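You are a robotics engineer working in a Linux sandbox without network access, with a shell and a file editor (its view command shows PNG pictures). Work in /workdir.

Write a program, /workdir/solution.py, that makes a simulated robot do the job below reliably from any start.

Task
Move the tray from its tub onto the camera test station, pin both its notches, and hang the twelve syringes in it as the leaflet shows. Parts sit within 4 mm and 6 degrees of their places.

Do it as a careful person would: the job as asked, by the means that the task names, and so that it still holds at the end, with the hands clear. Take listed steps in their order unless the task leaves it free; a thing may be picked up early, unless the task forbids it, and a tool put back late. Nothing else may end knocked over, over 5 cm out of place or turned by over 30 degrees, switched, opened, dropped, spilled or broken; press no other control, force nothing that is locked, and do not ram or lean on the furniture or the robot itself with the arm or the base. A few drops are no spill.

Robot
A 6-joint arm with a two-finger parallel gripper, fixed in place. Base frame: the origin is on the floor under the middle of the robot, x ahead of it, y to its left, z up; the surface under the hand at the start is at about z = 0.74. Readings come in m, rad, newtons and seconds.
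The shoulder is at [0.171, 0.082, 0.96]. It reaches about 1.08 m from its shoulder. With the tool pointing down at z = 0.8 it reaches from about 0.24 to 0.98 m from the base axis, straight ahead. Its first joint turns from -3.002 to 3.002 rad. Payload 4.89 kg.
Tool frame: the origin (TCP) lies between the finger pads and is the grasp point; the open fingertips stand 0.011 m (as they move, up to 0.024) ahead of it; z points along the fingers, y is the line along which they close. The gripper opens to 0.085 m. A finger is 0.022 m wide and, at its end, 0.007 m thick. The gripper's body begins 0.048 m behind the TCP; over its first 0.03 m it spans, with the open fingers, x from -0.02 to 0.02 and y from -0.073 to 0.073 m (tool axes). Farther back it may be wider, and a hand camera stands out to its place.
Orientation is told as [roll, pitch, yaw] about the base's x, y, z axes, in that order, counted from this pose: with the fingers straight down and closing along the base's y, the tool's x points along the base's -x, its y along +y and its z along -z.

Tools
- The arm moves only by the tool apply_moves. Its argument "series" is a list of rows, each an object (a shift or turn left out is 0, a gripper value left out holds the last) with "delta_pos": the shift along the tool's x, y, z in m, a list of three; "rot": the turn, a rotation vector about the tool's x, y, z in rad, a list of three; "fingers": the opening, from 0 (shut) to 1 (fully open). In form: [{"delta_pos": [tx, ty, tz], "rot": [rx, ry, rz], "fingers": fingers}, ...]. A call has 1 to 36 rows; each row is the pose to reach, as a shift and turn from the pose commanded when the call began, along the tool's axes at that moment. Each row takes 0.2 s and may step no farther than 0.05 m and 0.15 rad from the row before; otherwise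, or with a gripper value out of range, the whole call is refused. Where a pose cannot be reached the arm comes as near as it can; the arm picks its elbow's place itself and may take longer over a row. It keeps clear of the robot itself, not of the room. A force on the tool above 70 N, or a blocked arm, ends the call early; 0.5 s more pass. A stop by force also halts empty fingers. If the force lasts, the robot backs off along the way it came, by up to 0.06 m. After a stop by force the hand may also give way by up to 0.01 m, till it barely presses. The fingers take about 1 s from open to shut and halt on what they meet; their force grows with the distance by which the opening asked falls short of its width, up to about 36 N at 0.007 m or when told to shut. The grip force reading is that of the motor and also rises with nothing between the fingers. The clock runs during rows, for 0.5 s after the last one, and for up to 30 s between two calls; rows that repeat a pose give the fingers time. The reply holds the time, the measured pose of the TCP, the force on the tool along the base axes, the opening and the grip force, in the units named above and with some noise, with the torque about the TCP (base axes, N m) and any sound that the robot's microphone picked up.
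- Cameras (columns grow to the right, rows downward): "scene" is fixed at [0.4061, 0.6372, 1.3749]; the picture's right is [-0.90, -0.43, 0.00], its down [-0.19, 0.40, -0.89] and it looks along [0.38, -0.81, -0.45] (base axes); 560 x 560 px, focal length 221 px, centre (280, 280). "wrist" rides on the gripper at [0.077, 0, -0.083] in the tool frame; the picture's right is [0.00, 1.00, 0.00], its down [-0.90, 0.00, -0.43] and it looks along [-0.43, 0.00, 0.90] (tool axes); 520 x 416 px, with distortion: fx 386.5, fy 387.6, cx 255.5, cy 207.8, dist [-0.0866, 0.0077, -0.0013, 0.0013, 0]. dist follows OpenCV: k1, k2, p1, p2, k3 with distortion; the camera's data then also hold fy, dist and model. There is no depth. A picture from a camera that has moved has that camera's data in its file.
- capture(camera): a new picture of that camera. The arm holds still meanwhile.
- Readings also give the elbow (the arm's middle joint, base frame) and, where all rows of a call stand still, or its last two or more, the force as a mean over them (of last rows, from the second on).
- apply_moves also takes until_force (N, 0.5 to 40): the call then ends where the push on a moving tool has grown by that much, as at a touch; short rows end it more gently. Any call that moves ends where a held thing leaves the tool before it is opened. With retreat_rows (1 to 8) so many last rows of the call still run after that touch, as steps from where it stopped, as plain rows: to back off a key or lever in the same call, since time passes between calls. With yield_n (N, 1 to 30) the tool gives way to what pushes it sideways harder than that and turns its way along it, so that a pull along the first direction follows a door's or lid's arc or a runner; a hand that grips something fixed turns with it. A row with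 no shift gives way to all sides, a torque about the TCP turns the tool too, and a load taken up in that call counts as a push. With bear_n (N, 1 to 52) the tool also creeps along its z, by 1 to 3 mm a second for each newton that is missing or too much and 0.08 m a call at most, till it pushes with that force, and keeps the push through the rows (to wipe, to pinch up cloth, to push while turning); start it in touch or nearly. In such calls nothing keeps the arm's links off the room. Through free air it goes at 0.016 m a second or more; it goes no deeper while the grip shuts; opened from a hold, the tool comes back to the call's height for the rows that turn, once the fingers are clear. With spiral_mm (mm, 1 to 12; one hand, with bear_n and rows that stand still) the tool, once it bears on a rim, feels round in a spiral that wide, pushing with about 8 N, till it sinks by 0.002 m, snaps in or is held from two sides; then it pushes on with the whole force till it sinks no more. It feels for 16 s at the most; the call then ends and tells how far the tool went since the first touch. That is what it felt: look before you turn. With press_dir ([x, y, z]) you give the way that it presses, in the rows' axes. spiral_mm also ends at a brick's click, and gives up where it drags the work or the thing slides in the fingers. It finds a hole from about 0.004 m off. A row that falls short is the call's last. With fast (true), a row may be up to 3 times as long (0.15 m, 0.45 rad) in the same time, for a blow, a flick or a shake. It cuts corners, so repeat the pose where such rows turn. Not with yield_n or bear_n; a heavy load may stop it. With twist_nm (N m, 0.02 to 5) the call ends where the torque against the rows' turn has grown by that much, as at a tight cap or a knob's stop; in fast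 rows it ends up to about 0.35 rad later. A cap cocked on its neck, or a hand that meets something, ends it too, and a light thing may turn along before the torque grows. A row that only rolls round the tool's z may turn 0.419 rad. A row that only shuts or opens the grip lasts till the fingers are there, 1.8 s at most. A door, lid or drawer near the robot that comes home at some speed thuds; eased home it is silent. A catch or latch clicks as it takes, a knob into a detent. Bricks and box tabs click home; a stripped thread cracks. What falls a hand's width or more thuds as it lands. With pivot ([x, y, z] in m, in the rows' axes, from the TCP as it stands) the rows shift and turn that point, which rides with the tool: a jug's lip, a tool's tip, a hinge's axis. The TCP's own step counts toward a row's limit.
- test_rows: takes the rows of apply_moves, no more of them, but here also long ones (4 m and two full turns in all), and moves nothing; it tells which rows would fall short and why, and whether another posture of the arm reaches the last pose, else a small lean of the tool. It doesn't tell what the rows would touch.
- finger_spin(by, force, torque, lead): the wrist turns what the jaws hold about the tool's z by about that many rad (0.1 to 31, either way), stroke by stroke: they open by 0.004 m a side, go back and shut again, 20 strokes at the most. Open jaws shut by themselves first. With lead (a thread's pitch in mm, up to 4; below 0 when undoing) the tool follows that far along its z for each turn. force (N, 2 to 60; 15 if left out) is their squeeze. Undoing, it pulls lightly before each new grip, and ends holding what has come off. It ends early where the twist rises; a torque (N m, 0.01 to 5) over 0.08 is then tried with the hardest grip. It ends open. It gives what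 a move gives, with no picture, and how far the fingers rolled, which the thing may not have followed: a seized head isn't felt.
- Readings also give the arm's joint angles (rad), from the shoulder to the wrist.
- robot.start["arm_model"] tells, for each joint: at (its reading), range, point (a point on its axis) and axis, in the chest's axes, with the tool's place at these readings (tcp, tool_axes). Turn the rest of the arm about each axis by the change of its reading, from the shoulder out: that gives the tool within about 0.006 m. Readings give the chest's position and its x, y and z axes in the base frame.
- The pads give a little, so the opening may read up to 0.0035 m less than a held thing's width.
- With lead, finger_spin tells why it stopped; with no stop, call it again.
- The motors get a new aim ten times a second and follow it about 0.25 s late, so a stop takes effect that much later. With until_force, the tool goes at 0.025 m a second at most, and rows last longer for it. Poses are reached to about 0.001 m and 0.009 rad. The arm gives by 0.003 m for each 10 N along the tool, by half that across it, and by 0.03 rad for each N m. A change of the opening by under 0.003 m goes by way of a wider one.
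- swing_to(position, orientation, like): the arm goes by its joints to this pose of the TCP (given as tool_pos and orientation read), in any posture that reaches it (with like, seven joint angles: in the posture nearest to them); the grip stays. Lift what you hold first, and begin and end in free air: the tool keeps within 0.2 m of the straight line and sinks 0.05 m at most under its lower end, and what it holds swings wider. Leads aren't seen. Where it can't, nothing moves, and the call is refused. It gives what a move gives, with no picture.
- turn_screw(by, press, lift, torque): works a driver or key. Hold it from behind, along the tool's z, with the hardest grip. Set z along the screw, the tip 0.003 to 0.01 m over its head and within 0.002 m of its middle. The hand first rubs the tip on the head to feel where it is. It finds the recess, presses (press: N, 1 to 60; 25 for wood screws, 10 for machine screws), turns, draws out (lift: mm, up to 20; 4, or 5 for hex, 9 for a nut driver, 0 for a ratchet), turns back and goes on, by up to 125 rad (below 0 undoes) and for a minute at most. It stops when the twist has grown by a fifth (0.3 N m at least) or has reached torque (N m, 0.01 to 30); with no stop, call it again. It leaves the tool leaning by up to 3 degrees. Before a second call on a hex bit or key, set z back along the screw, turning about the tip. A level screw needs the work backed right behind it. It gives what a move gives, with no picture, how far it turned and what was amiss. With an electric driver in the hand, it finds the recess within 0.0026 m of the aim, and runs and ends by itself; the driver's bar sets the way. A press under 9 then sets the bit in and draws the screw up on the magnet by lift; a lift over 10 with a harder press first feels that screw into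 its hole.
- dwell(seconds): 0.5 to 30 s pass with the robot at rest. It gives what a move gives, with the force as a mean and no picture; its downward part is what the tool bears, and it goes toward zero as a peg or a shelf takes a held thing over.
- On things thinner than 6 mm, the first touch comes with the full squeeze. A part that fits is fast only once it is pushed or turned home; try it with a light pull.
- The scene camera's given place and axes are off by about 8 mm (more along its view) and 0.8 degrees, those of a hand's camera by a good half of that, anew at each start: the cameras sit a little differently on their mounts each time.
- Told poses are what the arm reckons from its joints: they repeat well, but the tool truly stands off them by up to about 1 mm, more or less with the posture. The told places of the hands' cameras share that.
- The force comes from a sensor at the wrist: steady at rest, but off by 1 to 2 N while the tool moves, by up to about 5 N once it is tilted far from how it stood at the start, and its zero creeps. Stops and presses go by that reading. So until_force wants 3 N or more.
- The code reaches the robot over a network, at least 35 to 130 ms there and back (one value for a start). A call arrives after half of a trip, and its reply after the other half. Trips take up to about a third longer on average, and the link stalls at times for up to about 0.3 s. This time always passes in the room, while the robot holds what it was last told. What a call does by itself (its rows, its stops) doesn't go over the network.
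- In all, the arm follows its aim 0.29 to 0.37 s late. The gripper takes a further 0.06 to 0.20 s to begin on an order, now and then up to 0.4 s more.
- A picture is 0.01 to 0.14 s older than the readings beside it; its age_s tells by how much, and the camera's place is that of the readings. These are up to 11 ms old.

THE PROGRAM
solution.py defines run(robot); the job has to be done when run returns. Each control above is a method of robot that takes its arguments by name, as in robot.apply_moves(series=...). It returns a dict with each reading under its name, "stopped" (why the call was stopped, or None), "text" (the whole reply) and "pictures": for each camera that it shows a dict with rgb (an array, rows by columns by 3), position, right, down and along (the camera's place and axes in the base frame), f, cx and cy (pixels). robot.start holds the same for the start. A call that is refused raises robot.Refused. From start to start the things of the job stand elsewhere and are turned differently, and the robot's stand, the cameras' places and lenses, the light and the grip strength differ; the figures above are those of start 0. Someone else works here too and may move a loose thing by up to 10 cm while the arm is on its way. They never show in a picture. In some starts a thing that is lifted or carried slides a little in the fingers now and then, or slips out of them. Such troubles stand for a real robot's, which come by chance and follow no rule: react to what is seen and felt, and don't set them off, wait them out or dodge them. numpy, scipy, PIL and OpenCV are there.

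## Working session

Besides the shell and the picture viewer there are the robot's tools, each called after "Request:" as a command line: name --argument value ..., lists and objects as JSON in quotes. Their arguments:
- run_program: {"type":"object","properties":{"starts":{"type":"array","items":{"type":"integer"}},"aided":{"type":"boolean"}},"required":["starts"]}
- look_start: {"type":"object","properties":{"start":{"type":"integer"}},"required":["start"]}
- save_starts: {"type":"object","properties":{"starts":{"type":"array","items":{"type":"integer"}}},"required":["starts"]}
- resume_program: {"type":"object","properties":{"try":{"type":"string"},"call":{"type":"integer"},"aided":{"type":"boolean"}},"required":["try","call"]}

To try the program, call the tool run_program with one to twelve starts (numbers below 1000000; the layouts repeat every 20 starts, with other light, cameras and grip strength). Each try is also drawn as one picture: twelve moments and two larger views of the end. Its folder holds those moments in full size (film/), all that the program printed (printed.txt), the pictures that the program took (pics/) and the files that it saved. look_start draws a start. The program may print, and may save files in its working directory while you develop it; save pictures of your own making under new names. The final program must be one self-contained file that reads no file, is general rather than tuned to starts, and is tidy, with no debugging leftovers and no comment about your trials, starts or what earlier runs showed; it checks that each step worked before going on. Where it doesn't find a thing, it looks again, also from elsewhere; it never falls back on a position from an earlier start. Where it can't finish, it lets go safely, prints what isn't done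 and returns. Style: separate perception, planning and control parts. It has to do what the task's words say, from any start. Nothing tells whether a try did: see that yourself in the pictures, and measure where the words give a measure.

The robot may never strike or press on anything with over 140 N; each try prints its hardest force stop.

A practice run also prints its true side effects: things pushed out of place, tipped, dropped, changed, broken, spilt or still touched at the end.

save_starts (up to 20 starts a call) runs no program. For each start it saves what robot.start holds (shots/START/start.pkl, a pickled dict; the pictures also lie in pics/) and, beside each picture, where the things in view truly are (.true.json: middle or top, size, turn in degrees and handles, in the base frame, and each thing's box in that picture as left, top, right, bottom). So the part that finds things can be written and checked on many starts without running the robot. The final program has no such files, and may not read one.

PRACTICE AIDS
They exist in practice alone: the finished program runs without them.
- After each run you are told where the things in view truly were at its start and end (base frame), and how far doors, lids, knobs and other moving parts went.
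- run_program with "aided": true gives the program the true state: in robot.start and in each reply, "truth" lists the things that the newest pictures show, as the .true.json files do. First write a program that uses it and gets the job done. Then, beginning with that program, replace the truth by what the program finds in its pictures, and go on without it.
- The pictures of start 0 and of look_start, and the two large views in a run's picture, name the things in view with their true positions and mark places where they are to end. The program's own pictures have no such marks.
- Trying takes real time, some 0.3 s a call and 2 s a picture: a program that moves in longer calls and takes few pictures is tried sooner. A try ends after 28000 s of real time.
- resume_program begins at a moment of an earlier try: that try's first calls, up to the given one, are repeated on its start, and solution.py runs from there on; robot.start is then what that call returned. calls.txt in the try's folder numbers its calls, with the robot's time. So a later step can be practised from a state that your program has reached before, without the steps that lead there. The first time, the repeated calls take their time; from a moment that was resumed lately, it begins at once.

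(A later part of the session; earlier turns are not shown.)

```bash
cd /workdir; cat dev/p1_perception.py
```

```text
# ======================================================================================
# Perception
# ======================================================================================
# An outline is an array with a row for each edge point of a thing, in the thing's frame:
# place, direction along the edge, outward direction, and how the inside differs from the outside.

LIGHTER, DARKER, MORE_VIVID, DIFFERENT = range(4)


def arc(centre, radius, contrast, middle=0.0, span=2 * np.pi, count=24):
    angle = middle + span * ((np.arange(count) + 0.5) / count - 0.5)
    outward = np.stack([np.cos(angle), np.sin(angle), 0 * angle], 1)
    return np.c_[centre + radius * outward, np.cross(UP, outward), outward, np.full(count, contrast)]


def line(start, end, outward, contrast, count=16):
    rest = np.r_[unit(np.subtract(end, start)), outward, contrast]
    return np.c_[np.linspace(start, end, count), np.tile(rest, (count, 1))]


def flanks(low, high, radius, facing, contrast, count=8):
    """The two sides of an upright cylinder, seen from the bearing `facing`."""
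    side = np.array([-np.sin(facing), np.cos(facing), 0])
    return np.vstack([line(s * radius * side + low * UP, s * radius * side + high * UP, s * side,
                           contrast, count) for s in (1, -1)])


def end_rim(z, radius, end, eye, contrast, count=8, span=160 * DEG):
    """The half of a cylinder's upper (`end` 1) or lower (-1) edge that belongs to its outline."""
    is_far_half = end * (eye[2] - z) > 0
    edge = arc(z * UP, radius, contrast, np.arctan2(eye[1], eye[0]) + np.pi * is_far_half, span, count)
    edge[:, 8] = end
    return edge


def tray_outline(_eye=None):
    return np.vstack([arc(nest, radius, contrast, count=16) for nest in NESTS
                      for radius, contrast in ((0.0076, DARKER), (0.0096, LIGHTER))])


def station_outline(_eye=None):
    edges = [arc(hole, 0.0055, DARKER) for hole in PIN_HOLES]
    for s in (1, -1):
        edges += [arc((x, s * 0.1032, 0), 0.002, DARKER, count=8) for x in (-0.1284, 0.1284)]
        edges += [line((-0.055, s * 0.114, 0), (0.055, s * 0.114, 0), (0, s, 0), LIGHTER),
                  line((-0.1, s * 0.0922, 0), (0.1, s * 0.0922, 0), (0, s, 0), DARKER, 24),
                  line((s * 0.106, -0.085, 0), (s * 0.106, 0.085, 0), (s, 0, 0), DIFFERENT),
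                  line((s * 0.14, -0.11, 0), (s * 0.14, 0.11, 0), (s, 0, 0), DIFFERENT)]
        edges += [line((x, s * 0.0922, 0), (x * 1.25, s * 0.0922, 0), (0, s, 0), DARKER, 6)
                  for x in (-0.11, 0.11)]
    return np.vstack(edges)


def standing_syringe_outline(eye):
    facing = np.arctan2(eye[1], eye[0])
    return np.vstack([arc(CAP_TOP * UP, CAP_RADIUS, MORE_VIVID, facing + np.pi, np.pi, 14),
                      arc((CAP_TOP - 0.002) * UP, CAP_RADIUS, MORE_VIVID, facing, np.pi, 14),
                      arc(0.0022 * UP, 0.0115, LIGHTER)])


def standing_pin_outline(eye):
    facing = np.arctan2(eye[1], eye[0])
    return np.vstack([arc((KNOB_TOP - 0.0009) * UP, 0.0074, MORE_VIVID, facing + np.pi, 140 * DEG, 20),
                      arc(0.0083 * UP, KNOB_RADIUS, MORE_VIVID, facing, 130 * DEG, 20),
                      arc(0.0086 * UP, 0.0116, DIFFERENT, facing, 110 * DEG, 14),
                      flanks(0.014, 0.034, KNOB_RADIUS, facing, DIFFERENT)])


def held_pin_outline(eye):
    facing = np.arctan2(eye[1], eye[0])
    return np.vstack([end_rim(0.0363, 0.0075, 1, eye, MORE_VIVID, 20, 140 * DEG),
                      arc(0.0067 * UP, KNOB_RADIUS, MORE_VIVID, facing, 130 * DEG, 14),
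                      arc(0.0070 * UP, 0.0114, MORE_VIVID, facing, 80 * DEG, 14),
                      arc(0.0010 * UP, 0.0115, DIFFERENT, facing, 110 * DEG, 14),
                      arc(PIN_TIP * UP, 0.0047, DIFFERENT, facing, 150 * DEG, 14),
                      flanks(0.014, 0.034, KNOB_RADIUS, facing, DIFFERENT, 6)])


def held_syringe_outline(eye):
    facing = np.arctan2(eye[1], eye[0])
    return np.vstack([end_rim(0.0448, CAP_RADIUS, 1, eye, MORE_VIVID, 16, 170 * DEG),
                      arc(0.0456 * UP, 0.0086, DIFFERENT, facing, 100 * DEG, 8),
                      arc(0.0428 * UP, 0.0089, DIFFERENT, facing, 170 * DEG, 16),
                      arc(0.0015 * UP, 0.0052, MORE_VIVID, facing, 170 * DEG, 16),
                      arc(-0.0002 * UP, 0.0115, DIFFERENT, facing, 110 * DEG, 14),
                      arc(-0.0775 * UP, 0.0037, MORE_VIVID, facing, 150 * DEG, 14)])


def knob_foot(eye):
    """Where a pin's knob meets its collar, or goes out of sight behind it."""
    if eye[2] > 0.007:
        return end_rim(0.007, KNOB_RADIUS, -1, eye, MORE_VIVID, 12)
    edge = arc(0.007 * UP, FLANGE_RADIUS, MORE_VIVID, np.arctan2(eye[1], eye[0]), 80 * DEG, 12)
    edge[:, 6:9] = -UP
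    return edge


def loose_pin_outline(eye):
    facing = np.arctan2(eye[1], eye[0])
    return np.vstack([end_rim(0.0368, 0.0075, 1, eye, MORE_VIVID, 12),
                      flanks(0.011, 0.034, KNOB_RADIUS, facing, MORE_VIVID, 10),
                      knob_foot(eye),
                      end_rim(0.001, 0.0115, -1, eye, DIFFERENT, 10),
                      end_rim(PIN_TIP, 0.0035, -1, eye, DIFFERENT, 6)])


def loose_syringe_outline(eye):
    facing = np.arctan2(eye[1], eye[0])
    return np.vstack([end_rim(0.0452, CAP_RADIUS, 1, eye, MORE_VIVID, 12),
                      flanks(0.007, 0.038, 0.0052, facing, MORE_VIVID, 10),
                      end_rim(0.002, 0.0115, 1, eye, DIFFERENT),
                      end_rim(0.0, 0.0115, -1, eye, DIFFERENT),
                      flanks(-0.052, -0.008, 0.0072, facing, DIFFERENT),
                      flanks(-0.075, -0.068, 0.0037, facing, MORE_VIVID, 4),
                      end_rim(-0.0775, 0.0037, -1, eye, MORE_VIVID, 6)])


def rack_outline(eye):
    parts = [standing_syringe_outline(eye - slot) for slot in RACK_SYRINGES]
    for part, slot in zip(parts, RACK_SYRINGES):
        part[:, :3] += slot
    return np.vstack(parts)


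class Kind(NamedTuple):
    """What pins or syringes are like. The heights are in the part's frame."""
    name: str
    top: float
    tip: float
    width: float                # between the pads
    grip_height: float          # of the TCP in an upright grip
    side_grips: tuple           # height, width, and the hand's roll from closing across the part
    coloured_heights: tuple
    standing_outline: Callable
    held_outline: Callable
    loose_outline: Callable


PIN = Kind("pin", KNOB_TOP, PIN_TIP, 2 * KNOB_RADIUS, 0.033,
           ((0.023, 2 * KNOB_RADIUS, 0), (0.03, 2 * KNOB_RADIUS, 0), (0.0095, KNOB_TOP - PIN_TIP, 90 * DEG),
            (-0.013, 0.009, 0), (0.002, 2 * FLANGE_RADIUS, 0)),
           (0.005, 0.012, 0.019, 0.026, 0.033),
           standing_pin_outline, held_pin_outline, loose_pin_outline)
SYRINGE = Kind("syringe", CAP_TOP, SYRINGE_TIP, 0.015, 0.0268,
               tuple((height, 0.015, 0) for height in (-0.014, 0.015, 0.023, 0.032, -0.03, -0.045)),
               (-0.074, -0.069, 0.006, 0.015, 0.024, 0.033, 0.042),
               standing_syringe_outline, held_syringe_outline, loose_syringe_outline)


class Body:
    """A pose to be estimated. `slack` is how far it may be off: along and about its own x, y, z."""

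    def __init__(self, pose, outline=None, slack=(0.01, 0.01, 0.01, 0, 0, 0.1)):
        self.pose, self.outline = pose, outline
        self.slack = np.maximum(slack, 1e-6)
        self.moved = np.zeros(6)

    def nudge(self, step):
        self.pose = self.pose @ frame(step[:3], step[3:])
        self.moved += step


def camera_mount():
    """The error of the hand camera's told place, before it is calibrated."""
    return Body(np.eye(4), slack=(0.006, 0.006, 0.015, 0.01, 0.01, 0.01))


class View:
    """A picture of the hand camera, with its geometry and its colours sorted."""

    def __init__(self, picture, mount, tool, opening):
        self.mount, self.tool = mount, tool
        axes = np.transpose([picture["right"], picture["down"], picture["along"]])
        self.told = frame(picture["position"], Rotation.from_matrix(axes).as_rotvec())
        self.focal = np.array([picture["f"], picture.get("fy", picture["f"])])
        self.centre = np.array([picture["cx"], picture["cy"]])
        self.distortion = np.array(picture.get("dist", np.zeros(5)), float)
        self.rgb = cv2.GaussianBlur(np.asarray(picture["rgb"], np.float32), (0, 0), 0.7)
        self.layers = np.dstack([self.rgb, np.ptp(self.rgb, axis=2)])
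        red, green, blue = np.moveaxis(self.rgb, 2, 0)
        tints = np.dstack([red - np.maximum(green, blue), green - np.maximum(red, blue),
                           blue - np.maximum(red, green), np.minimum(red, green) - blue])
        self.colour = np.where(tints.max(2) > 0.22 * (self.rgb.max(2) + 15), tints.argmax(2), -1)
        self.vivid = cv2.dilate((self.colour >= 0).astype(np.uint8), np.ones((5, 5)))
        self.clear = self._clear_of_fingers(opening)

    @property
    def pose(self):
        return self.told @ self.mount.pose

    def _clear_of_fingers(self, opening):
        clear = np.zeros(self.colour.shape, np.uint8)
        clear[4:-4, 4:-4] = 1
        tip = fingertip_reach(opening)
        for side in (1, -1):
            for section in (((tip, 0.009), (-0.014, 0.017)), ((-0.002, 0.017), (-0.03, 0.04))):
                corners = [(x, side * max(opening / 2 + y, -x), z) for z, width in section
                           for x in (-0.012, 0.012) for y in (0.0012, width)]
                hull = cv2.convexHull(self.project(apply(self.tool, corners)).astype(np.int32))
                cv2.fillConvexPoly(clear, hull, 0)
        return clear

    def project(self, points):
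        local = apply(inv(self.pose), points)
        x, y = np.moveaxis(np.clip(local[..., :2] / np.maximum(local[..., 2:], 1e-3), -1.5, 1.5), -1, 0)
        k1, k2, p1, p2, k3 = self.distortion
        r2 = x * x + y * y
        gain = 1 + r2 * (k1 + r2 * (k2 + r2 * k3))
        bent = np.stack([x * gain + 2 * p1 * x * y + p2 * (r2 + 2 * x * x),
                         y * gain + 2 * p2 * x * y + p1 * (r2 + 2 * y * y)], -1)
        return bent * self.focal + self.centre

    def rays(self, pixels):
        bent = ((np.reshape(pixels, (-1, 2)) - self.centre) / self.focal).reshape(-1, 1, 2)
        flat = cv2.undistortPoints(bent, np.eye(3), self.distortion).reshape(-1, 2)
        return unit(np.c_[flat, np.ones(len(flat))] @ self.pose[:3, :3].T)

    def on_plane(self, pixels, z):
        rays, eye = self.rays(pixels), self.pose[:3, 3]
        return eye + rays * ((z - eye[2]) / np.minimum(rays[:, 2:], -0.05))

    def scale_at(self, point):
        """Pixels per metre."""
        return self.focal[0] / max(apply(inv(self.pose), point)[2], 0.02)

    def edge_pixels(self, pose, outline):
        """Where the outline's points should show, and their outward normals in the picture."""
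        places = outline[..., :3]
        pixels = self.project(apply(pose, places))
        along = self.project(apply(pose, places + 1e-4 * outline[..., 3:6])) - pixels
        outward = self.project(apply(pose, places + 1e-4 * outline[..., 6:9])) - pixels
        normals = unit(along[..., ::-1] * (1, -1))
        return pixels, normals * np.sign((normals * outward).sum(-1, keepdims=True))


def sample(image, pixels, smooth=True):
    flat = np.asarray(pixels, np.float32).reshape(-1, 2)
    padded = np.resize(flat, (-(-len(flat) // 256), 256, 2))
    values = cv2.remap(image, padded, None, cv2.INTER_LINEAR if smooth else cv2.INTER_NEAREST)
    return values.reshape(-1, *image.shape[2:])[:len(flat)].reshape(np.shape(pixels)[:-1] + image.shape[2:])


def match_edges(view, body, reach):
    """Looks `reach` pixels to either side of the body's outline for its edges.

    Returns the matched points, their pixels and normals, and the number of points in sight.
    """
    outline = body.outline(apply(inv(body.pose), view.pose[:3, 3]))
    pixels, normals = view.edge_pixels(body.pose, outline)
    contrast = outline[:, 9].astype(int)
    hidden = (sample(view.vivid, pixels, False) > 0) & np.isin(contrast, (LIGHTER, DARKER))
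    seen = (sample(view.clear, pixels, False) > 0) & ~hidden
    steps = np.arange(-reach - 1, reach + 1.01, 0.25)
    profiles = sample(view.layers, pixels[:, None] + steps[:, None] * normals[:, None])
    slope = 4 * gaussian_filter1d(profiles, 1.5, axis=1, order=1, mode="nearest")
    grey = slope[..., :3].mean(2)
    rows = np.arange(len(pixels))
    response = np.stack([-grey, grey, -slope[..., 3], norm(slope[..., :3], axis=2) / 1.7])[contrast, rows]
    best = np.argmax(response[:, 4:-4] * (1 - 0.3 * (steps[4:-4] / reach) ** 2), 1) + 4
    for _ in range(3):
        best = np.clip(best + np.sign(response[rows, best + 1] - response[rows, best - 1]).astype(int)
                       * (np.maximum(response[rows, best + 1], response[rows, best - 1]) > response[rows, best]),
                       3, len(steps) - 4)
    before, peak, after = (response[rows, best + k] for k in (-1, 0, 1))
    offset = steps[best] + 0.125 * (before - after) / np.minimum(before - 2 * peak + after, -1e-6)
    found = seen & (peak >= before) & (peak >= after) & (peak > 2.5)
    return outline[found, :3], (pixels + offset[:, None] * normals)[found], normals[found], seen.sum()


def adjust(matches, bodies):
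    """Moves the bodies (the camera's mount may be one) so that the matched points fit best."""
    columns = {id(body): slice(6 * k, 6 * k + 6) for k, body in enumerate(bodies)}
    stiffness = np.concatenate([body.slack for body in bodies]) ** -2
    for _ in range(5):
        system = np.diag(stiffness)
        pull = stiffness * np.concatenate([body.moved for body in bodies])
        for view, body, points, pixels, normals in matches:
            if not len(points):
                continue
            relative = inv(view.pose) @ body.pose
            local = apply(relative, points)
            miss = ((view.project(apply(body.pose, points)) - pixels) * normals).sum(1)
            across = normals * view.focal / local[:, 2:]
            slope = np.c_[across, -(across * local[:, :2]).sum(1) / local[:, 2]]
            jacobian = np.zeros((len(points), len(stiffness)))
            own = slope @ relative[:3, :3]
            jacobian[:, columns[id(body)]] = np.c_[own, np.cross(points, own)]
            if id(view.mount) in columns:
                jacobian[:, columns[id(view.mount)]] = -np.c_[slope, np.cross(local, slope)]
            spread = max(0.5, 2 * np.median(np.abs(miss)))
            weight = 0.5 / (spread ** 2 + miss ** 2)
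            system += jacobian.T @ (weight[:, None] * jacobian)
            pull += jacobian.T @ (weight * miss)
        step = -np.linalg.solve(system, pull)
        for body in bodies:
            body.nudge(step[columns[id(body)]])


def fit(sightings, reaches=(3, 2, 1.5), calibrate=False):
    """Fits each body to the edges in its views; `sightings` holds pairs of view and body."""
    bodies = list({id(body): body for _, body in sightings}.values())
    if calibrate:
        bodies.append(sightings[0][0].mount)
    for reach in reaches:
        adjust([(view, body, *match_edges(view, body, reach)[:3]) for view, body in sightings], bodies)


def support(view, body):
    """The share of the body's outline in sight that has an edge right on it."""
    points, pixels, normals, in_sight = match_edges(view, body, 2)
    if in_sight < 20 or not len(points):
        return 0.0
    miss = ((view.project(apply(body.pose, points)) - pixels) * normals).sum(1)
    tolerance = max(1.0, 0.0004 * view.scale_at(body.pose[:3, 3]))
    return (np.abs(miss) < tolerance).sum() / in_sight


def refine(view, outline, pose, slack, reaches=(5, 3, 2)):
    """The pose near a given one at which an outline fits a view best, and its support there."""
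    body = Body(pose, outline, slack)
    fit([(view, body)], reaches)
    return body.pose, support(view, body)


def edge_directions(image, blur):
    """Two layers that hold twice the bearing of the edge at each pixel, faint edges counting less."""
    gx, gy = (cv2.Sobel(image, cv2.CV_32F, k, 1 - k, scale=1 / 8) for k in (1, 0))
    strength = (gx * gx + gy * gy).mean(2, keepdims=True) + 16
    field = np.dstack([(gx * gx - gy * gy).mean(2), (2 * gx * gy).mean(2)]) / strength
    return cv2.GaussianBlur(field, (0, 0), blur)


def doubled(normals):
    x, y = normals[..., 0], normals[..., 1]
    return np.stack([x * x - y * y, 2 * x * y], -1)


def search_level(view, outline, z, cell=0.0015, extent=0.33):
    """The level pose at height z, with any yaw, at which an outline matches a view best."""
    top = outline[0, 2]
    middle = view.on_plane(view.centre, z + top)[0]
    axis = np.arange(-extent, extent, cell)
    ground = middle + np.stack([*np.meshgrid(axis, axis), np.zeros((len(axis),) * 2)], -1)
    pixels = view.project(ground)
    field = edge_directions(sample(view.rgb, pixels), 0.9)
    field *= cv2.erode(sample(view.clear, pixels, False), np.ones((5, 5)))[..., None]
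    half = int(norm(outline[:, :2], axis=1).max() / cell) + 2
    size = (cv2.getOptimalDFTSize(len(axis) + half),) * 2
    spectrum = np.fft.fft2(field[..., 0] + 1j * field[..., 1], size)
    best_score, best_pose = -1.0, None
    for yaw in np.arange(0, np.pi, 2 * DEG):
        turned = level((0, 0, 0), yaw)
        column, row = np.round(apply(turned, outline[:, :3])[:, :2] / cell).astype(int).T
        kernel = np.zeros(size, np.complex64)
        np.add.at(kernel, (row, column), doubled(apply(turned, outline[:, 6:9])) @ (1, 1j))
        scores = np.fft.ifft2(spectrum * np.fft.fft2(kernel).conj()).real[:len(axis), :len(axis)]
        peak = np.unravel_index(scores.argmax(), scores.shape)
        if scores[peak] / len(outline) > best_score:
            best_score, best_pose = scores[peak] / len(outline), level(ground[peak] - top * UP, yaw)
    return best_pose, best_score


def search_poses(view, outline, poses, count):
    """The few of many poses at which an outline matches a view best."""
    field = edge_directions(view.rgb, 2.0) * view.clear[..., None]
    poses = np.reshape(poses, (-1, 4, 4))
    placed = np.concatenate([np.einsum("kij,nj->kni", poses[:, :3, :3], outline[:, c:c + 3])
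                             for c in (0, 3, 6)], -1)
    placed[..., :3] += poses[:, None, :3, 3]
    pixels, normals = view.edge_pixels(np.eye(4), placed)
    return poses[np.argsort((sample(field, pixels) * doubled(normals)).sum((1, 2)))[-count:]]


def find_heads(view, z):
    """The coloured heads of upright pins and syringes: their pixels and colour numbers."""
    pixels, colours = [], []
    for colour in range(len(COLOURS)):
        mask = (view.colour == colour).astype(np.uint8)
        depth = cv2.GaussianBlur(cv2.distanceTransform(mask, cv2.DIST_L2, 5), (0, 0), 1.0)
        count, labels = cv2.connectedComponents(mask)
        for label in np.flatnonzero(np.bincount(labels.ravel(), minlength=count)[1:] > 40) + 1:
            blob = np.where(labels == label, depth, 0)
            rows, columns = np.nonzero(blob > blob.max() - 0.8)
            pixel = np.array([columns.mean(), rows.mean()])
            radius = (blob.max() + 1) / view.scale_at(view.on_plane(pixel, z)[0])
            if 0.0055 < radius < 0.0115:
                pixels.append(pixel)
                colours.append(colour)
    return np.reshape(pixels, (-1, 2)), np.array(colours, int)


def find_rack(view, bench):
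    """The rack's rough pose, with the slots and pixels of the syringe caps that gave it, or None."""
    top = bench + RACK_TOP
    pixels, colours = find_heads(view, top + CAP_TOP)
    if len(pixels) < 9:
        return None
    is_pin = colours == COLOURS.index("yellow")
    spots = np.where(is_pin, view.on_plane(pixels, top + 0.025)[:, :2] @ (1, 1j),
                     view.on_plane(pixels, top + CAP_TOP)[:, :2] @ (1, 1j))
    slots = np.vstack([RACK_SYRINGES, RACK_PINS])[:, :2] @ (1, 1j)
    wrong_kind = (np.arange(len(slots)) >= len(RACK_SYRINGES))[:, None] != is_pin
    best = None
    for a, b in itertools.permutations(np.flatnonzero(~is_pin), 2):
        for first, second in itertools.combinations(slots[:len(RACK_SYRINGES)], 2):
            turn = (spots[b] - spots[a]) / (second - first)
            if abs(second - first) < 0.1 or not 0.87 < abs(turn) < 1.15:
                continue
            gaps = np.abs((spots[a] + (slots - first) * turn)[:, None] - spots) + wrong_kind
            score = np.maximum(1 - (gaps.min(1) / 0.012) ** 2, 0).sum()
            if best is None or score > best[0]:
                best = score, spots[a] - first * turn, np.angle(turn), gaps
    if best is None:
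        return None
    _, origin, yaw, gaps = best
    matched = gaps.min(1) < 0.01
    caps = np.flatnonzero(matched[:len(RACK_SYRINGES)])
    if len(caps) < 8 or not matched[len(RACK_SYRINGES):].any():
        return None
    return level((origin.real, origin.imag, top), yaw), caps, pixels[gaps.argmin(1)[caps]]


def cap_matches(view, rack, slots, pixels):
    """Cap centres in the form that `adjust` takes."""
    points = np.repeat(RACK_SYRINGES[slots] + (CAP_TOP - 0.001) * UP, 2, 0)
    return view, rack, points, np.repeat(pixels, 2, 0), np.tile(np.eye(2), (len(slots), 1))


def colour_at(view, point, radius=0.004):
    """The colour that covers a small level disc round a point, or None."""
    pixels = view.project(np.vstack([arc(point, r, 0, count=12)[:, :3] for r in (radius, radius / 2)]))
    if not sample(view.clear, pixels, False).all():
        return None
    colour, count = Counter(sample(view.colour.astype(np.int16), pixels, False)).most_common(1)[0]
    return COLOURS[colour] if colour >= 0 and count > 0.7 * len(pixels) else None


def standing_part(view, kind, seat):
    """The pose and colour of the part that stands in a seat; the colour is None if none shows."""
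    pose, share = refine(view, kind.standing_outline, seat, (0.003, 0.003, 0.0005, 0.01, 0.01, 0))
    return pose, colour_at(view, apply(pose, (kind.top - 0.001) * UP)) if share > 0.5 else None


def held_pose(view, outline, expected, swings):
    """The pose of the thing in the fingers, which may have slid down and swung between the pads.

    Where the view shows no such pose, the expected one stands.
    """
    pad = view.tool @ frame((0, 0, 0.005))
    swung = np.array([pad @ frame(turn=(0, swing, 0)) @ inv(pad) @ expected for swing in swings])
    slides = [frame(-drop * UP) for drop in np.arange(-0.004, 0.034, 0.001)] @ swung[:, None]
    shape = outline(apply(inv(expected), view.pose[:3, 3]))
    pose, share = max((refine(view, outline, guess, (0.0004, 0.001, 0.001, 0.004, 0.003, 0.003))
                       for guess in search_poses(view, shape[::1 + len(shape) // 200], slides, 3)), key=itemgetter(1))
    trace('held', (inv(expected) @ pose)[:3, 3] * 1000, turn_of(inv(expected) @ pose) / DEG, share, pose[:3, 3])
    return pose if share > 0.45 else expected


def find_tray(view, heights):
    """The tray's pose if the view shows it at about one of these heights, or None."""
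    guess, score = max((search_level(view, tray_outline(), z) for z in heights), key=itemgetter(1))
    pose, share = refine(view, tray_outline, guess, (0.01, 0.01, 0.01, 0.05, 0.05, 0.1), (3, 2, 1.5))
    trace('tray', score, pose[:3, 3], yaw_of(pose) / DEG, tilt_of(pose) / DEG, share)
    return pose if score > 0.2 and share > 0.45 else None


def stray_colour(view, colour, seats):
    """A mask of the pixels of a colour that belong to no part standing in a seat."""
    mask = (view.colour == COLOURS.index(colour)).astype(np.uint8)
    for seat in seats:
        if seat.colour == colour:
            foot, head = apply(seat.pose(0), [(0, 0, 0), seat.kind.top * UP])
            cv2.line(mask, *view.project([foot, head]).astype(int).tolist(), 0, int(0.026 * view.scale_at(head)))
    return mask


def stray_spots(view, mask, z):
    """Where, taken to be at height z, a mask has patches as large as a part's head; the largest first."""
    depth = cv2.distanceTransform(mask, cv2.DIST_L2, 5)
    _, labels, stats, centres = cv2.connectedComponentsWithStats(mask)
    for label in np.argsort(-stats[1:, cv2.CC_STAT_AREA])[:5] + 1:
        spot = view.on_plane(centres[label], z)[0]
        scale = view.scale_at(spot)
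        if 0.003 < depth[labels == label].max() / scale < 0.015 and stats[label, cv2.CC_STAT_AREA] > 1.2e-4 * scale ** 2:
            yield spot


def poses_by_colour(views, masks, kind, spot):
    """For each sector of directions, the pose near a spot that puts a part's coloured length into the masks."""
    depths = [np.clip(cv2.distanceTransform(mask, cv2.DIST_L2, 5)
                      - cv2.distanceTransform(1 - mask, cv2.DIST_L2, 5), -6, 10) for mask in masks]

    def votes(points):
        return sum(sample(depth + 6, view.project(points)) for view, depth in zip(views, depths))

    grid = spot + np.mgrid[-0.06:0.06:0.003, -0.06:0.06:0.003, -0.085:0.06:0.003].reshape(3, -1).T
    middles = grid[np.argsort(votes(grid))[-100:]]
    for yaw, tilt in itertools.product(range(0, 360, 30), range(5, 125, 30)):
        turns = np.array([level((0, 0, 0), (yaw + a) * DEG) @ frame(turn=(0, (tilt + b) * DEG, 0))
                          for a in range(0, 30, 5) for b in range(0, 30, 5)])
        probes = turns[:, None, None, :3, 2] * (np.array(kind.coloured_heights)[:, None] - kind.top / 2)
        scores = votes(middles[:, None] + probes).sum(2)
        turn, middle = np.unravel_index(scores.argmax(), scores.shape)
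        yield shifted(turns[turn], middles[middle]) @ frame(-kind.top / 2 * UP)


def fallen_pose(views, masks, kind, spot):
    """The pose of a part near a spot whose colour shows in the masks, or None."""

    def ranked_fits(poses):
        bodies = [Body(pose, kind.loose_outline, (0.004, 0.004, 0.008, 0.15, 0.15, 0)) for pose in poses]
        for body in bodies:
            fit([(view, body) for view in views], (6, 4, 3, 2))
        shares = [np.mean(sorted(support(view, body) for view in views)[-3:]) for body in bodies]
        return [(bodies[k].pose, shares[k]) for k in np.argsort(shares)[::-1]]

    rough = ranked_fits(poses_by_colour(views, masks, kind, spot))[:5]
    pose, share = ranked_fits(pose @ frame(z * UP) for pose, _ in rough for z in (-0.003, 0, 0.003))[0]
    trace('fallen', share, apply(pose, (kind.top + kind.tip) / 2 * UP), pose[:3, 2], np.round([f[1] for f in rough], 2))
    return pose if share > 0.68 else None


def match_nest_grid(dots, left, right):
    """The pixels of the 24 nests in a drawing with its pins at `left` and `right`, or None."""
    grid = NESTS[:, :2] / norm(PIN_HOLES[1] - PIN_HOLES[0])
    across, span = right - left, norm(right - left)
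    guesses = np.array([(left + right) / 2 + grid @ [across, shear * across + squash * across[::-1] * (1, -1)]
                        for shear in np.arange(-0.6, 0.61, 0.075) for squash in np.arange(0.55, 1.3, 0.06)])
    gaps = norm(guesses[:, :, None] - dots, axis=3)
    places = guesses[np.minimum(gaps.min(2), 0.06 * span).sum(1).argmin()]
    for tolerance in (0.06 * span, 0.04 * span, 1.2 + 0.008 * span):
        gaps = norm(places[:, None] - dots, axis=2)
        close = gaps.min(1) < tolerance
        mapping = cv2.findHomography(grid[close], dots[gaps.argmin(1)[close]])[0] if close.sum() > 15 else None
        if mapping is None:
            return None
        places = cv2.perspectiveTransform(grid[None], mapping)[0]
    return places if close.all() else None


def read_leaflet(view, rightward):
    """Reads the leaflet's plan view: {nest number: colour}, or None if it isn't wholly legible.

    The plan is a grid of 24 dots between the two yellow pins. `rightward` is the direction,
    in the base frame, in which the text roughly runs.
    """
    darkest = np.log(view.rgb.min(2) + 25)
    blobs = cv2.GaussianBlur(darkest, (0, 0), 4.0) - cv2.GaussianBlur(darkest, (0, 0), 1.8)
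    dots = np.argwhere((blobs == maximum_filter(blobs, 7)) & (blobs > 0.1) & (view.clear > 0))[:, ::-1] * 1.0
    yellow = (view.colour == COLOURS.index("yellow")).astype(np.uint8)
    _, _, stats, centres = cv2.connectedComponentsWithStats(yellow)
    pins = centres[(stats[:, cv2.CC_STAT_AREA] > 8) & (stats[:, cv2.CC_STAT_AREA] < 400)]
    for left, right in itertools.permutations(pins if len(dots) >= len(NESTS) else [], 2):
        runs_right = unit(np.diff(view.rays([left, right]), axis=0))[0] @ rightward > 0.5
        places = match_nest_grid(dots, left, right) if runs_right and 45 < norm(right - left) < 260 else None
        if places is None:
            continue
        paper = np.median(sample(view.rgb, (places[::2] + places[1::2]) / 2), 0)
        inks = sample(cv2.GaussianBlur(view.rgb, (0, 0), 0.8), places) / paper
        strength = (inks.max(1) - np.median(inks, 1)) / (inks.max(1) + 0.1)
        filled = np.flatnonzero(strength > 0.2).tolist()
        if len(filled) == len(RACK_SYRINGES) == (strength > 0.1).sum():
            return {nest: COLOURS[inks[nest].argmax()] for nest in filled}
    return None
```

```bash
cd /workdir; cat dev/p2_planning.py; cat dev/inject.py dev/x_off.py dev/bi.sh dev/final.py dev/tail.py
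```

```text
# ======================================================================================
# Planning
# ======================================================================================

def steps_between(start, goal, pace, turn_pace=0.09):
    """Poses along a straight line that ease in and out, at most `pace` apart."""
    turn = turn_of(inv(start) @ goal)
    count = int(1.5 * max(distance(start, goal) / pace, norm(turn) / turn_pace)) + 1
    shares = np.arange(1, count + 1) / count
    return [shifted(start @ frame(turn=s * turn), s * (goal[:3, 3] - start[:3, 3]))
            for s in shares ** 2 * (3 - 2 * shares)]


def viewing_pose(target, stand_off, heading, slant):
    """The tool pose from which the camera looks at a target, `slant` off the vertical."""
    pose = tool_pose((0, 0, 0), heading, slant - CAMERA_SLANT)
    gaze = apply(level((0, 0, 0), heading), (np.sin(slant), 0, -np.cos(slant)))
    return shifted(pose, target - stand_off * gaze - apply(pose, CAMERA_PLACE))


def route_over(start, goal, height):
    """Up to a safe height, across, and down."""
    corners = [at_height(pose, height) for pose in (start, goal) if pose[2, 3] < height - 0.003]
    return corners + [goal]


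class Reach:
    """Tells from the arm's model whether the tool can follow a route."""

    LEAST_ELBOW_BEND = 0.35

    def __init__(self, start, tool):
        model = start["arm_model"]
        self.used = [k for k, axis in enumerate(model["axis"]) if norm(axis) > 0.5]
        chest = np.transpose(start["chest axes"])
        self.rest, self.tool = np.array(model["at"])[self.used], tool
        self.points = np.array(model["point"])[self.used] @ chest.T + start["chest position"]
        self.axes = unit(np.array(model["axis"])[self.used] @ chest.T)
        self.low, self.high = (np.array(model["range"])[self.used] + (0.05, -0.05)).T
        self.low[2] = self.LEAST_ELBOW_BEND

    def _forward(self, joints):
        chain, points, axes = np.eye(4), [], []
        turns = Rotation.from_rotvec(self.axes * (joints - self.rest)[:, None]).as_matrix()
        for point, axis, turn in zip(self.points, self.axes, turns):
            points.append(apply(chain, point))
            axes.append(chain[:3, :3] @ axis)
            chain = chain @ np.block([[turn, (point - turn @ point)[:, None]], [np.zeros(3), 1]])
        pose = chain @ self.tool
        return pose, np.c_[np.cross(axes, pose[:3, 3] - points), 0.3 * np.array(axes)].T

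    def _solve(self, joints, goal):
        for _ in range(15):
            pose, jacobian = self._forward(joints)
            miss = np.r_[goal[:3, 3] - pose[:3, 3], 0.3 * turn_of(goal @ inv(pose))]
            if norm(miss) < 3e-4:
                return joints
            step = jacobian.T @ np.linalg.solve(jacobian @ jacobian.T + 1e-5 * np.eye(6), miss)
            joints = np.clip(joints + step * min(1, 0.5 / np.abs(step).max()), self.low, self.high)
        return None

    def allows(self, joint_readings, route):
        joints = np.array(joint_readings)[self.used]
        pose = self._forward(joints)[0]
        for goal in route:
            for step in steps_between(pose, goal, 0.25, 0.8):
                joints = self._solve(joints, step)
                if joints is None:
                    return False
            pose = goal
        return True


def fin_grips():
    """Tool poses in the tray's frame that grip its fin, the most upright and central first.

    A leaning hand reaches farther; it leans so that its camera is on the upper side.
    """
    leans = [0, -10, -15, -20, -25, -30, -35, -40, 10, 20]
    choices = [(0.0, lean) for lean in leans]
    choices += [(offset, lean) for offset in (0.0, 0.01, 0.02) for lean in (-45, -50, -55)]
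    for offset, lean in choices:
        for heading in (np.pi, 0):
            pose = tool_pose((0, 0, 0), heading, lean * DEG)
            lowest_corner = apply(pose, [(x, 0, fingertip_reach(0)) for x in (-0.011, 0.011)])[:, 2].min()
            pad = apply(pose, (0, 0, 0.012))
            yield shifted(pose, (-pad[0] - offset * np.sign(pose[0, 2]), 0, NEST_TOP - lowest_corner))


def part_grips(kind):
    """Tool poses in the frame of a pin or syringe that grip its head, the most upright first."""
    return [tool_pose((0, 0, kind.grip_height), 0, lean * DEG) for lean in (0, 10, 15, 20, 25)]


def slanted_grips(kind):
    """Grips on the head with a corner of the pads, by which a fallen part can be stood in the rack."""
    reach = fingertip_reach(kind.width)
    for lean, bite in itertools.product((0, 15, 30, 40, 50), (0.011, 0.008, 0.006)):
        pose = tool_pose((0, 0, 0), 0, lean * DEG)
        leading, lowest = apply(pose, [(-0.011, 0, reach), (0.011, 0, reach)])
        yield shifted(pose, (bite - leading[0], 0, kind.grip_height - reach - lowest[2])), kind.width


def sideways_grips(kind):
    """Grips from the side, by which a fallen part can only be laid elsewhere."""
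    for bite, lean, (height, width, roll), flip in itertools.product(
            (0.008, 0.005, 0.0025), (0, 20, -20, 40, -40), kind.side_grips, (0, np.pi)):
        contact = tool_pose((bite - 0.003 * abs(np.sin(lean * DEG)), 0, height), 0, np.pi / 2)
        hand = frame(turn=(0, lean * DEG, 0)) @ frame((0.008 * np.sign(lean), 0, -fingertip_reach(width)))
        yield contact @ level((0, 0, 0), roll + flip) @ hand, width


def box_points(x, y, z, spacing):
    axes = [np.linspace(low, high, int((high - low) / spacing) + 2) for low, high in (x, y, z)]
    return np.stack(np.meshgrid(*axes), -1).reshape(-1, 3)


@lru_cache
def hand_points(opening):
    """Points that fill the hand, in the tool frame."""
    finger = np.vstack([box_points((-0.011, 0.011), (0, 0.008), (0.003, fingertip_reach(opening)), 0.004),
                        box_points((-0.012, 0.012), (0, 0.016), (-0.014, 0.003), 0.006)]) + (0, opening / 2, 0)
    links = 0.044 + opening / 3
    return np.vstack([finger, finger * (1, -1, 1),
                      box_points((-0.02, 0.02), (-links, links), (-0.048, -0.02), 0.012),
                      box_points((-0.02, 0.02), (-0.066, 0.066), (-0.078, -0.048), 0.012),     # body
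                      box_points((-0.045, 0.045), (-0.045, 0.045), (-0.23, -0.078), 0.018),
                      box_points((0.04, 0.105), (-0.025, 0.025), (-0.12, -0.065), 0.014),      # camera
                      box_points((-0.16, 0.16), (-0.16, 0.16), (-0.35, -0.23), 0.05)])         # wrist


def hand_fits(tool, width, obstacles):
    """Whether the hand, open for a width, keeps off upright blocks: the poses and half sizes of their tops."""
    hand = apply(tool, hand_points(width + FINGER_PLAY))
    for top, half in obstacles:
        points, corner = apply(inv(top), hand[hand[:, 2] < top[2, 3] + 0.005]), min(*half, 0.01)
        beside = norm(np.maximum(np.abs(points[:, :2]) - half + corner, 0), axis=1) - corner
        if (np.maximum(beside, points[:, 2]) < 0.0012).any():
            return False
    return True


def backed_off(tool):
    return tool @ frame((0, 0, -0.025))


def open_grips(part, grips, obstacles):
    """The grips that are free from above, each with the part's pose spun about its axis to suit."""
    spun = [part @ level((0, 0, 0), spin * DEG) for spin in range(0, 360, 10)]
    for grip, width in grips:
        for pose in sorted(spun, key=lambda pose: -tilt_of(pose @ grip))[:9]:
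            approach = pose @ grip, backed_off(pose @ grip)
            if tilt_of(pose @ grip) > 129 * DEG and all(hand_fits(tool, width, obstacles) for tool in approach):
                yield pose, grip, width


class Seat:
    """A hole in the rack, station or tray: the colour of the part in it, and the one that belongs there."""

    def __init__(self, kind, holder, place, name="the rack", wanted=None):
        self.kind, self.holder, self.place, self.name, self.wanted = kind, holder, place, name, wanted
        self.colour = None

    @property
    def is_lacking(self):
        return self.wanted not in (None, self.colour)

    def pose(self, heading):
        return level(apply(self.holder.pose, self.place), heading)

    def lying_pose(self):
        """The pose of a part that lies with its flange in this hole, the head towards the holder's side."""
        outward = level(self.place + FLANGE_RADIUS * UP, 0 if self.place[0] > 0 else np.pi)
        return self.holder.pose @ outward @ frame(turn=(0, np.pi / 2, 0))


def missing_parts(seats):
    """The kinds and colours of the parts that are wanted but stand in no seat."""
    wanted = Counter((seat.kind, seat.wanted) for seat in seats if seat.wanted)
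    return list(wanted - Counter((seat.kind, seat.colour) for seat in seats))


def next_transfer(seats):
    """The source and target of the next part that can be moved, pins before syringes, or None."""
    lacking = [seat for seat in seats if seat.is_lacking]
    for target in (seat for seat in lacking if seat.kind is lacking[0].kind):
        if target.colour:
            return target, next(seat for seat in seats if seat.kind is target.kind and not seat.colour)
        for source in seats:
            if source.colour == target.wanted != source.wanted:
                return source, target
    return None


# ---- injected drops
import random, json
_CFG = json.load(open('/workdir/dev/inject.json')) if False else __CFG__
_old_send = Arm._send
_state = dict(rng=None, count=Counter(), kind=None)
_old_deliver = Job.deliver
def _deliver(self, seat, *a, **k):
    _state['kind'] = seat.kind.name if seat.name != 'the rack' else None
    _state['colour'] = seat.wanted
    try: return _old_deliver(self, seat, *a, **k)
    finally: _state['kind'] = None
Job.deliver = _deliver
_old_tray = Job.move_tray
def _move_tray(self):
    _state['kind'] = 'tray'; _state['colour'] = 'tray'
    try: return _old_tray(self)
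    finally: _state['kind'] = None
Job.move_tray = _move_tray
def _send(self, rows, **options):
    if _state['rng'] is None: _state['rng'] = random.Random(int(self.robot.start['pictures']['wrist']['rgb'].sum()) + _CFG.get('seed', 0))
    rng, kind = _state['rng'], _state['kind']
    far = max(norm(np.array(r.get('delta_pos', [0, 0, 0]))) for r in rows)
    flat = norm((self.pose[:3, :3] @ np.array(rows[-1].get('delta_pos', [0, 0, 0])))[:2])
    if kind and self.is_holding and not options and far > 0.05 and _state['count'][_state['colour']] < _CFG['each'] and sum(_state['count'].values()) < _CFG['most'] \
            and rng.random() < _CFG.get(kind, 0) * (1 if flat > 0.05 else _CFG.get('lift', 0.3)):
        k = rng.randrange(max(1, len(rows) - 2))
        rows = [dict(r) for r in rows[:k + 4]]
        rows[k]['fingers'] = (self.opening + 0.02) / FULL_OPENING
        _state['count'][_state['colour']] += 1
        trace('NOTE injected drop', kind, _state['colour'], k, 'flat' if flat > 0.05 else 'lift')
        _old_send(self, rows)
        self.robot.dwell(seconds=0.5)
        self.set_fingers(0)
        return 'the held thing left the tool (injected)'
    return _old_send(self, rows, **options)
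Arm._send = _send
class _Stop(Exception): pass
_old_transfer = Job.transfer
def _transfer(self, source, target):
    if _CFG.get('stop') == source.kind.name: raise _Stop()
    return _old_transfer(self, source, target)
Job.transfer = _transfer
_run2 = run
def run(robot):
    try: _run2(robot)
    except _Stop: print('stopped as planned')
# aim errors, to try the spiral
_old_pose = Seat.pose; _off = dict(on=False, v=(0, 0))
_old_insert = Job.insert
def _insert(self, seat):
    rng = _state['rng']; a = rng.random() * 6.28; r = rng.choice([0.002, 0.003, 0.004])
    keep = seat.place; seat.place = keep + r * np.array([np.cos(a), np.sin(a), 0]); trace('NOTE aim error', (seat.place - keep) * 1000)
    try: return _old_insert(self, seat)
    finally: seat.place = keep
Job.insert = _insert
cd /workdir; sh dev/build.sh; sed "s/^_CFG = .*/_CFG = $1/" dev/inject.py >> solution.py; [ -n "$2" ] && cat $2 >> solution.py; python3 -m py_compile solution.py
import re
src=''.join(open('/workdir/dev/%s.py'%n).read() for n in ('p0_geometry','p1_perception','p2_planning','p3_control','p4_job'))
src=src.replace("def trace(*a): pass\n\n\n","\n")
out=[l for l in src.split('\n') if 'trace(' not in l]
src='\n'.join(out)
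src=src.replace("except Setback as setback:\n            if self.arm.is_holding","except Setback:\n            if self.arm.is_holding")
src=re.sub(r'\n{4,}','\n\n\n',src).rstrip('\n')+'\n'
open('/workdir/solution.py','w').write(src)
compile(src,'solution.py','exec')
print(len(src.split('\n')),'lines; longest',max(map(len,src.split('\n'))))


# ---- development tail
import sys
np.set_printoptions(precision=4, suppress=True, linewidth=200)
_log = open('log.txt', 'w')
def trace(*a):
    print(*[round(float(x), 3) if isinstance(x, (float, np.floating)) else ([round(float(y), 2) for y in x] if isinstance(x, list) and x and isinstance(x[0], (float, np.floating)) else x) for x in a], file=_log, flush=True)
class _Spy:
    def __init__(s, r):
        s.r = r; s.start = r.start; s.Refused = r.Refused; s.n = 0; s.prev = {}
        s.truth(r.start)
    def truth(s, o):
        for t in o.get('truth') or []:
            if not any(w in t['name'] for w in ('syringe', 'locating', 'wide-bore')):
                v = (t['centre'], t.get('yaw'), t.get('tilt'))
                if s.prev.get(t['name']) != v: trace('      TRUTH', 'MOVED' if t['name'] in s.prev else '', t['name'], v)
                s.prev[t['name']] = v
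            elif ('syringe' in t['name'] or 'pin' in t['name']) and (t['centre'][2] > 0.845 or t.get('tilt') or t.get('yaw') not in (44, 45, 46, 89, 90, 91) or not 0.81 < t['centre'][2]) or 'wide' in t['name'] and s.prev.get('w') != t['centre']:
                if 'wide' in t['name']: s.prev['w'] = t['centre']
                trace('      TRUTH', t['name'], np.array(t['centre']), t.get('yaw'), t.get('tilt'), {k: v for k, v in t.items() if k not in ('name', 'centre', 'yaw', 'tilt', 'box', 'boxes')} if t.get('tilt') else '')
    def __getattr__(s, name):
        def call(**k):
            o = getattr(s.r, name)(**k); s.n += 1
            if name == 'capture':
                trace('   #%d capture' % s.n); s.truth(o)
            elif name == 'test_rows':
                if 'short' in o['text']: trace('   #%d' % s.n, 'test_rows', o['text'][:150])
            else:
                extra = [l for l in o['text'].split('\n') if 'sound' in l or 'heard' in l or 'micro' in l or ('spiral_mm' in k and 'spiral' in l)]
                trace('   #%d' % s.n, name, 't', o['t'], np.array(o['tool_pos']), np.array(o['orientation']), 'F', o['force'], 'w', o['width'], o['finger_force'], (o['stopped'] or '')[:150], *extra)
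            return o
        return call
_run = run
def run(robot):
    _run(_Spy(robot))
import pickle
_list_seats = Workplace.list_seats
def _dump(self):
    _list_seats(self)
    pickle.dump(dict(bench=self.bench, rack=self.rack.pose, station=self.station.pose, tray=self.tray.pose, mount=self.arm.mount.pose, pattern=self.pattern, tub=self.tub.pose), open('state.pkl', 'wb'))
Workplace.list_seats = _dump
```

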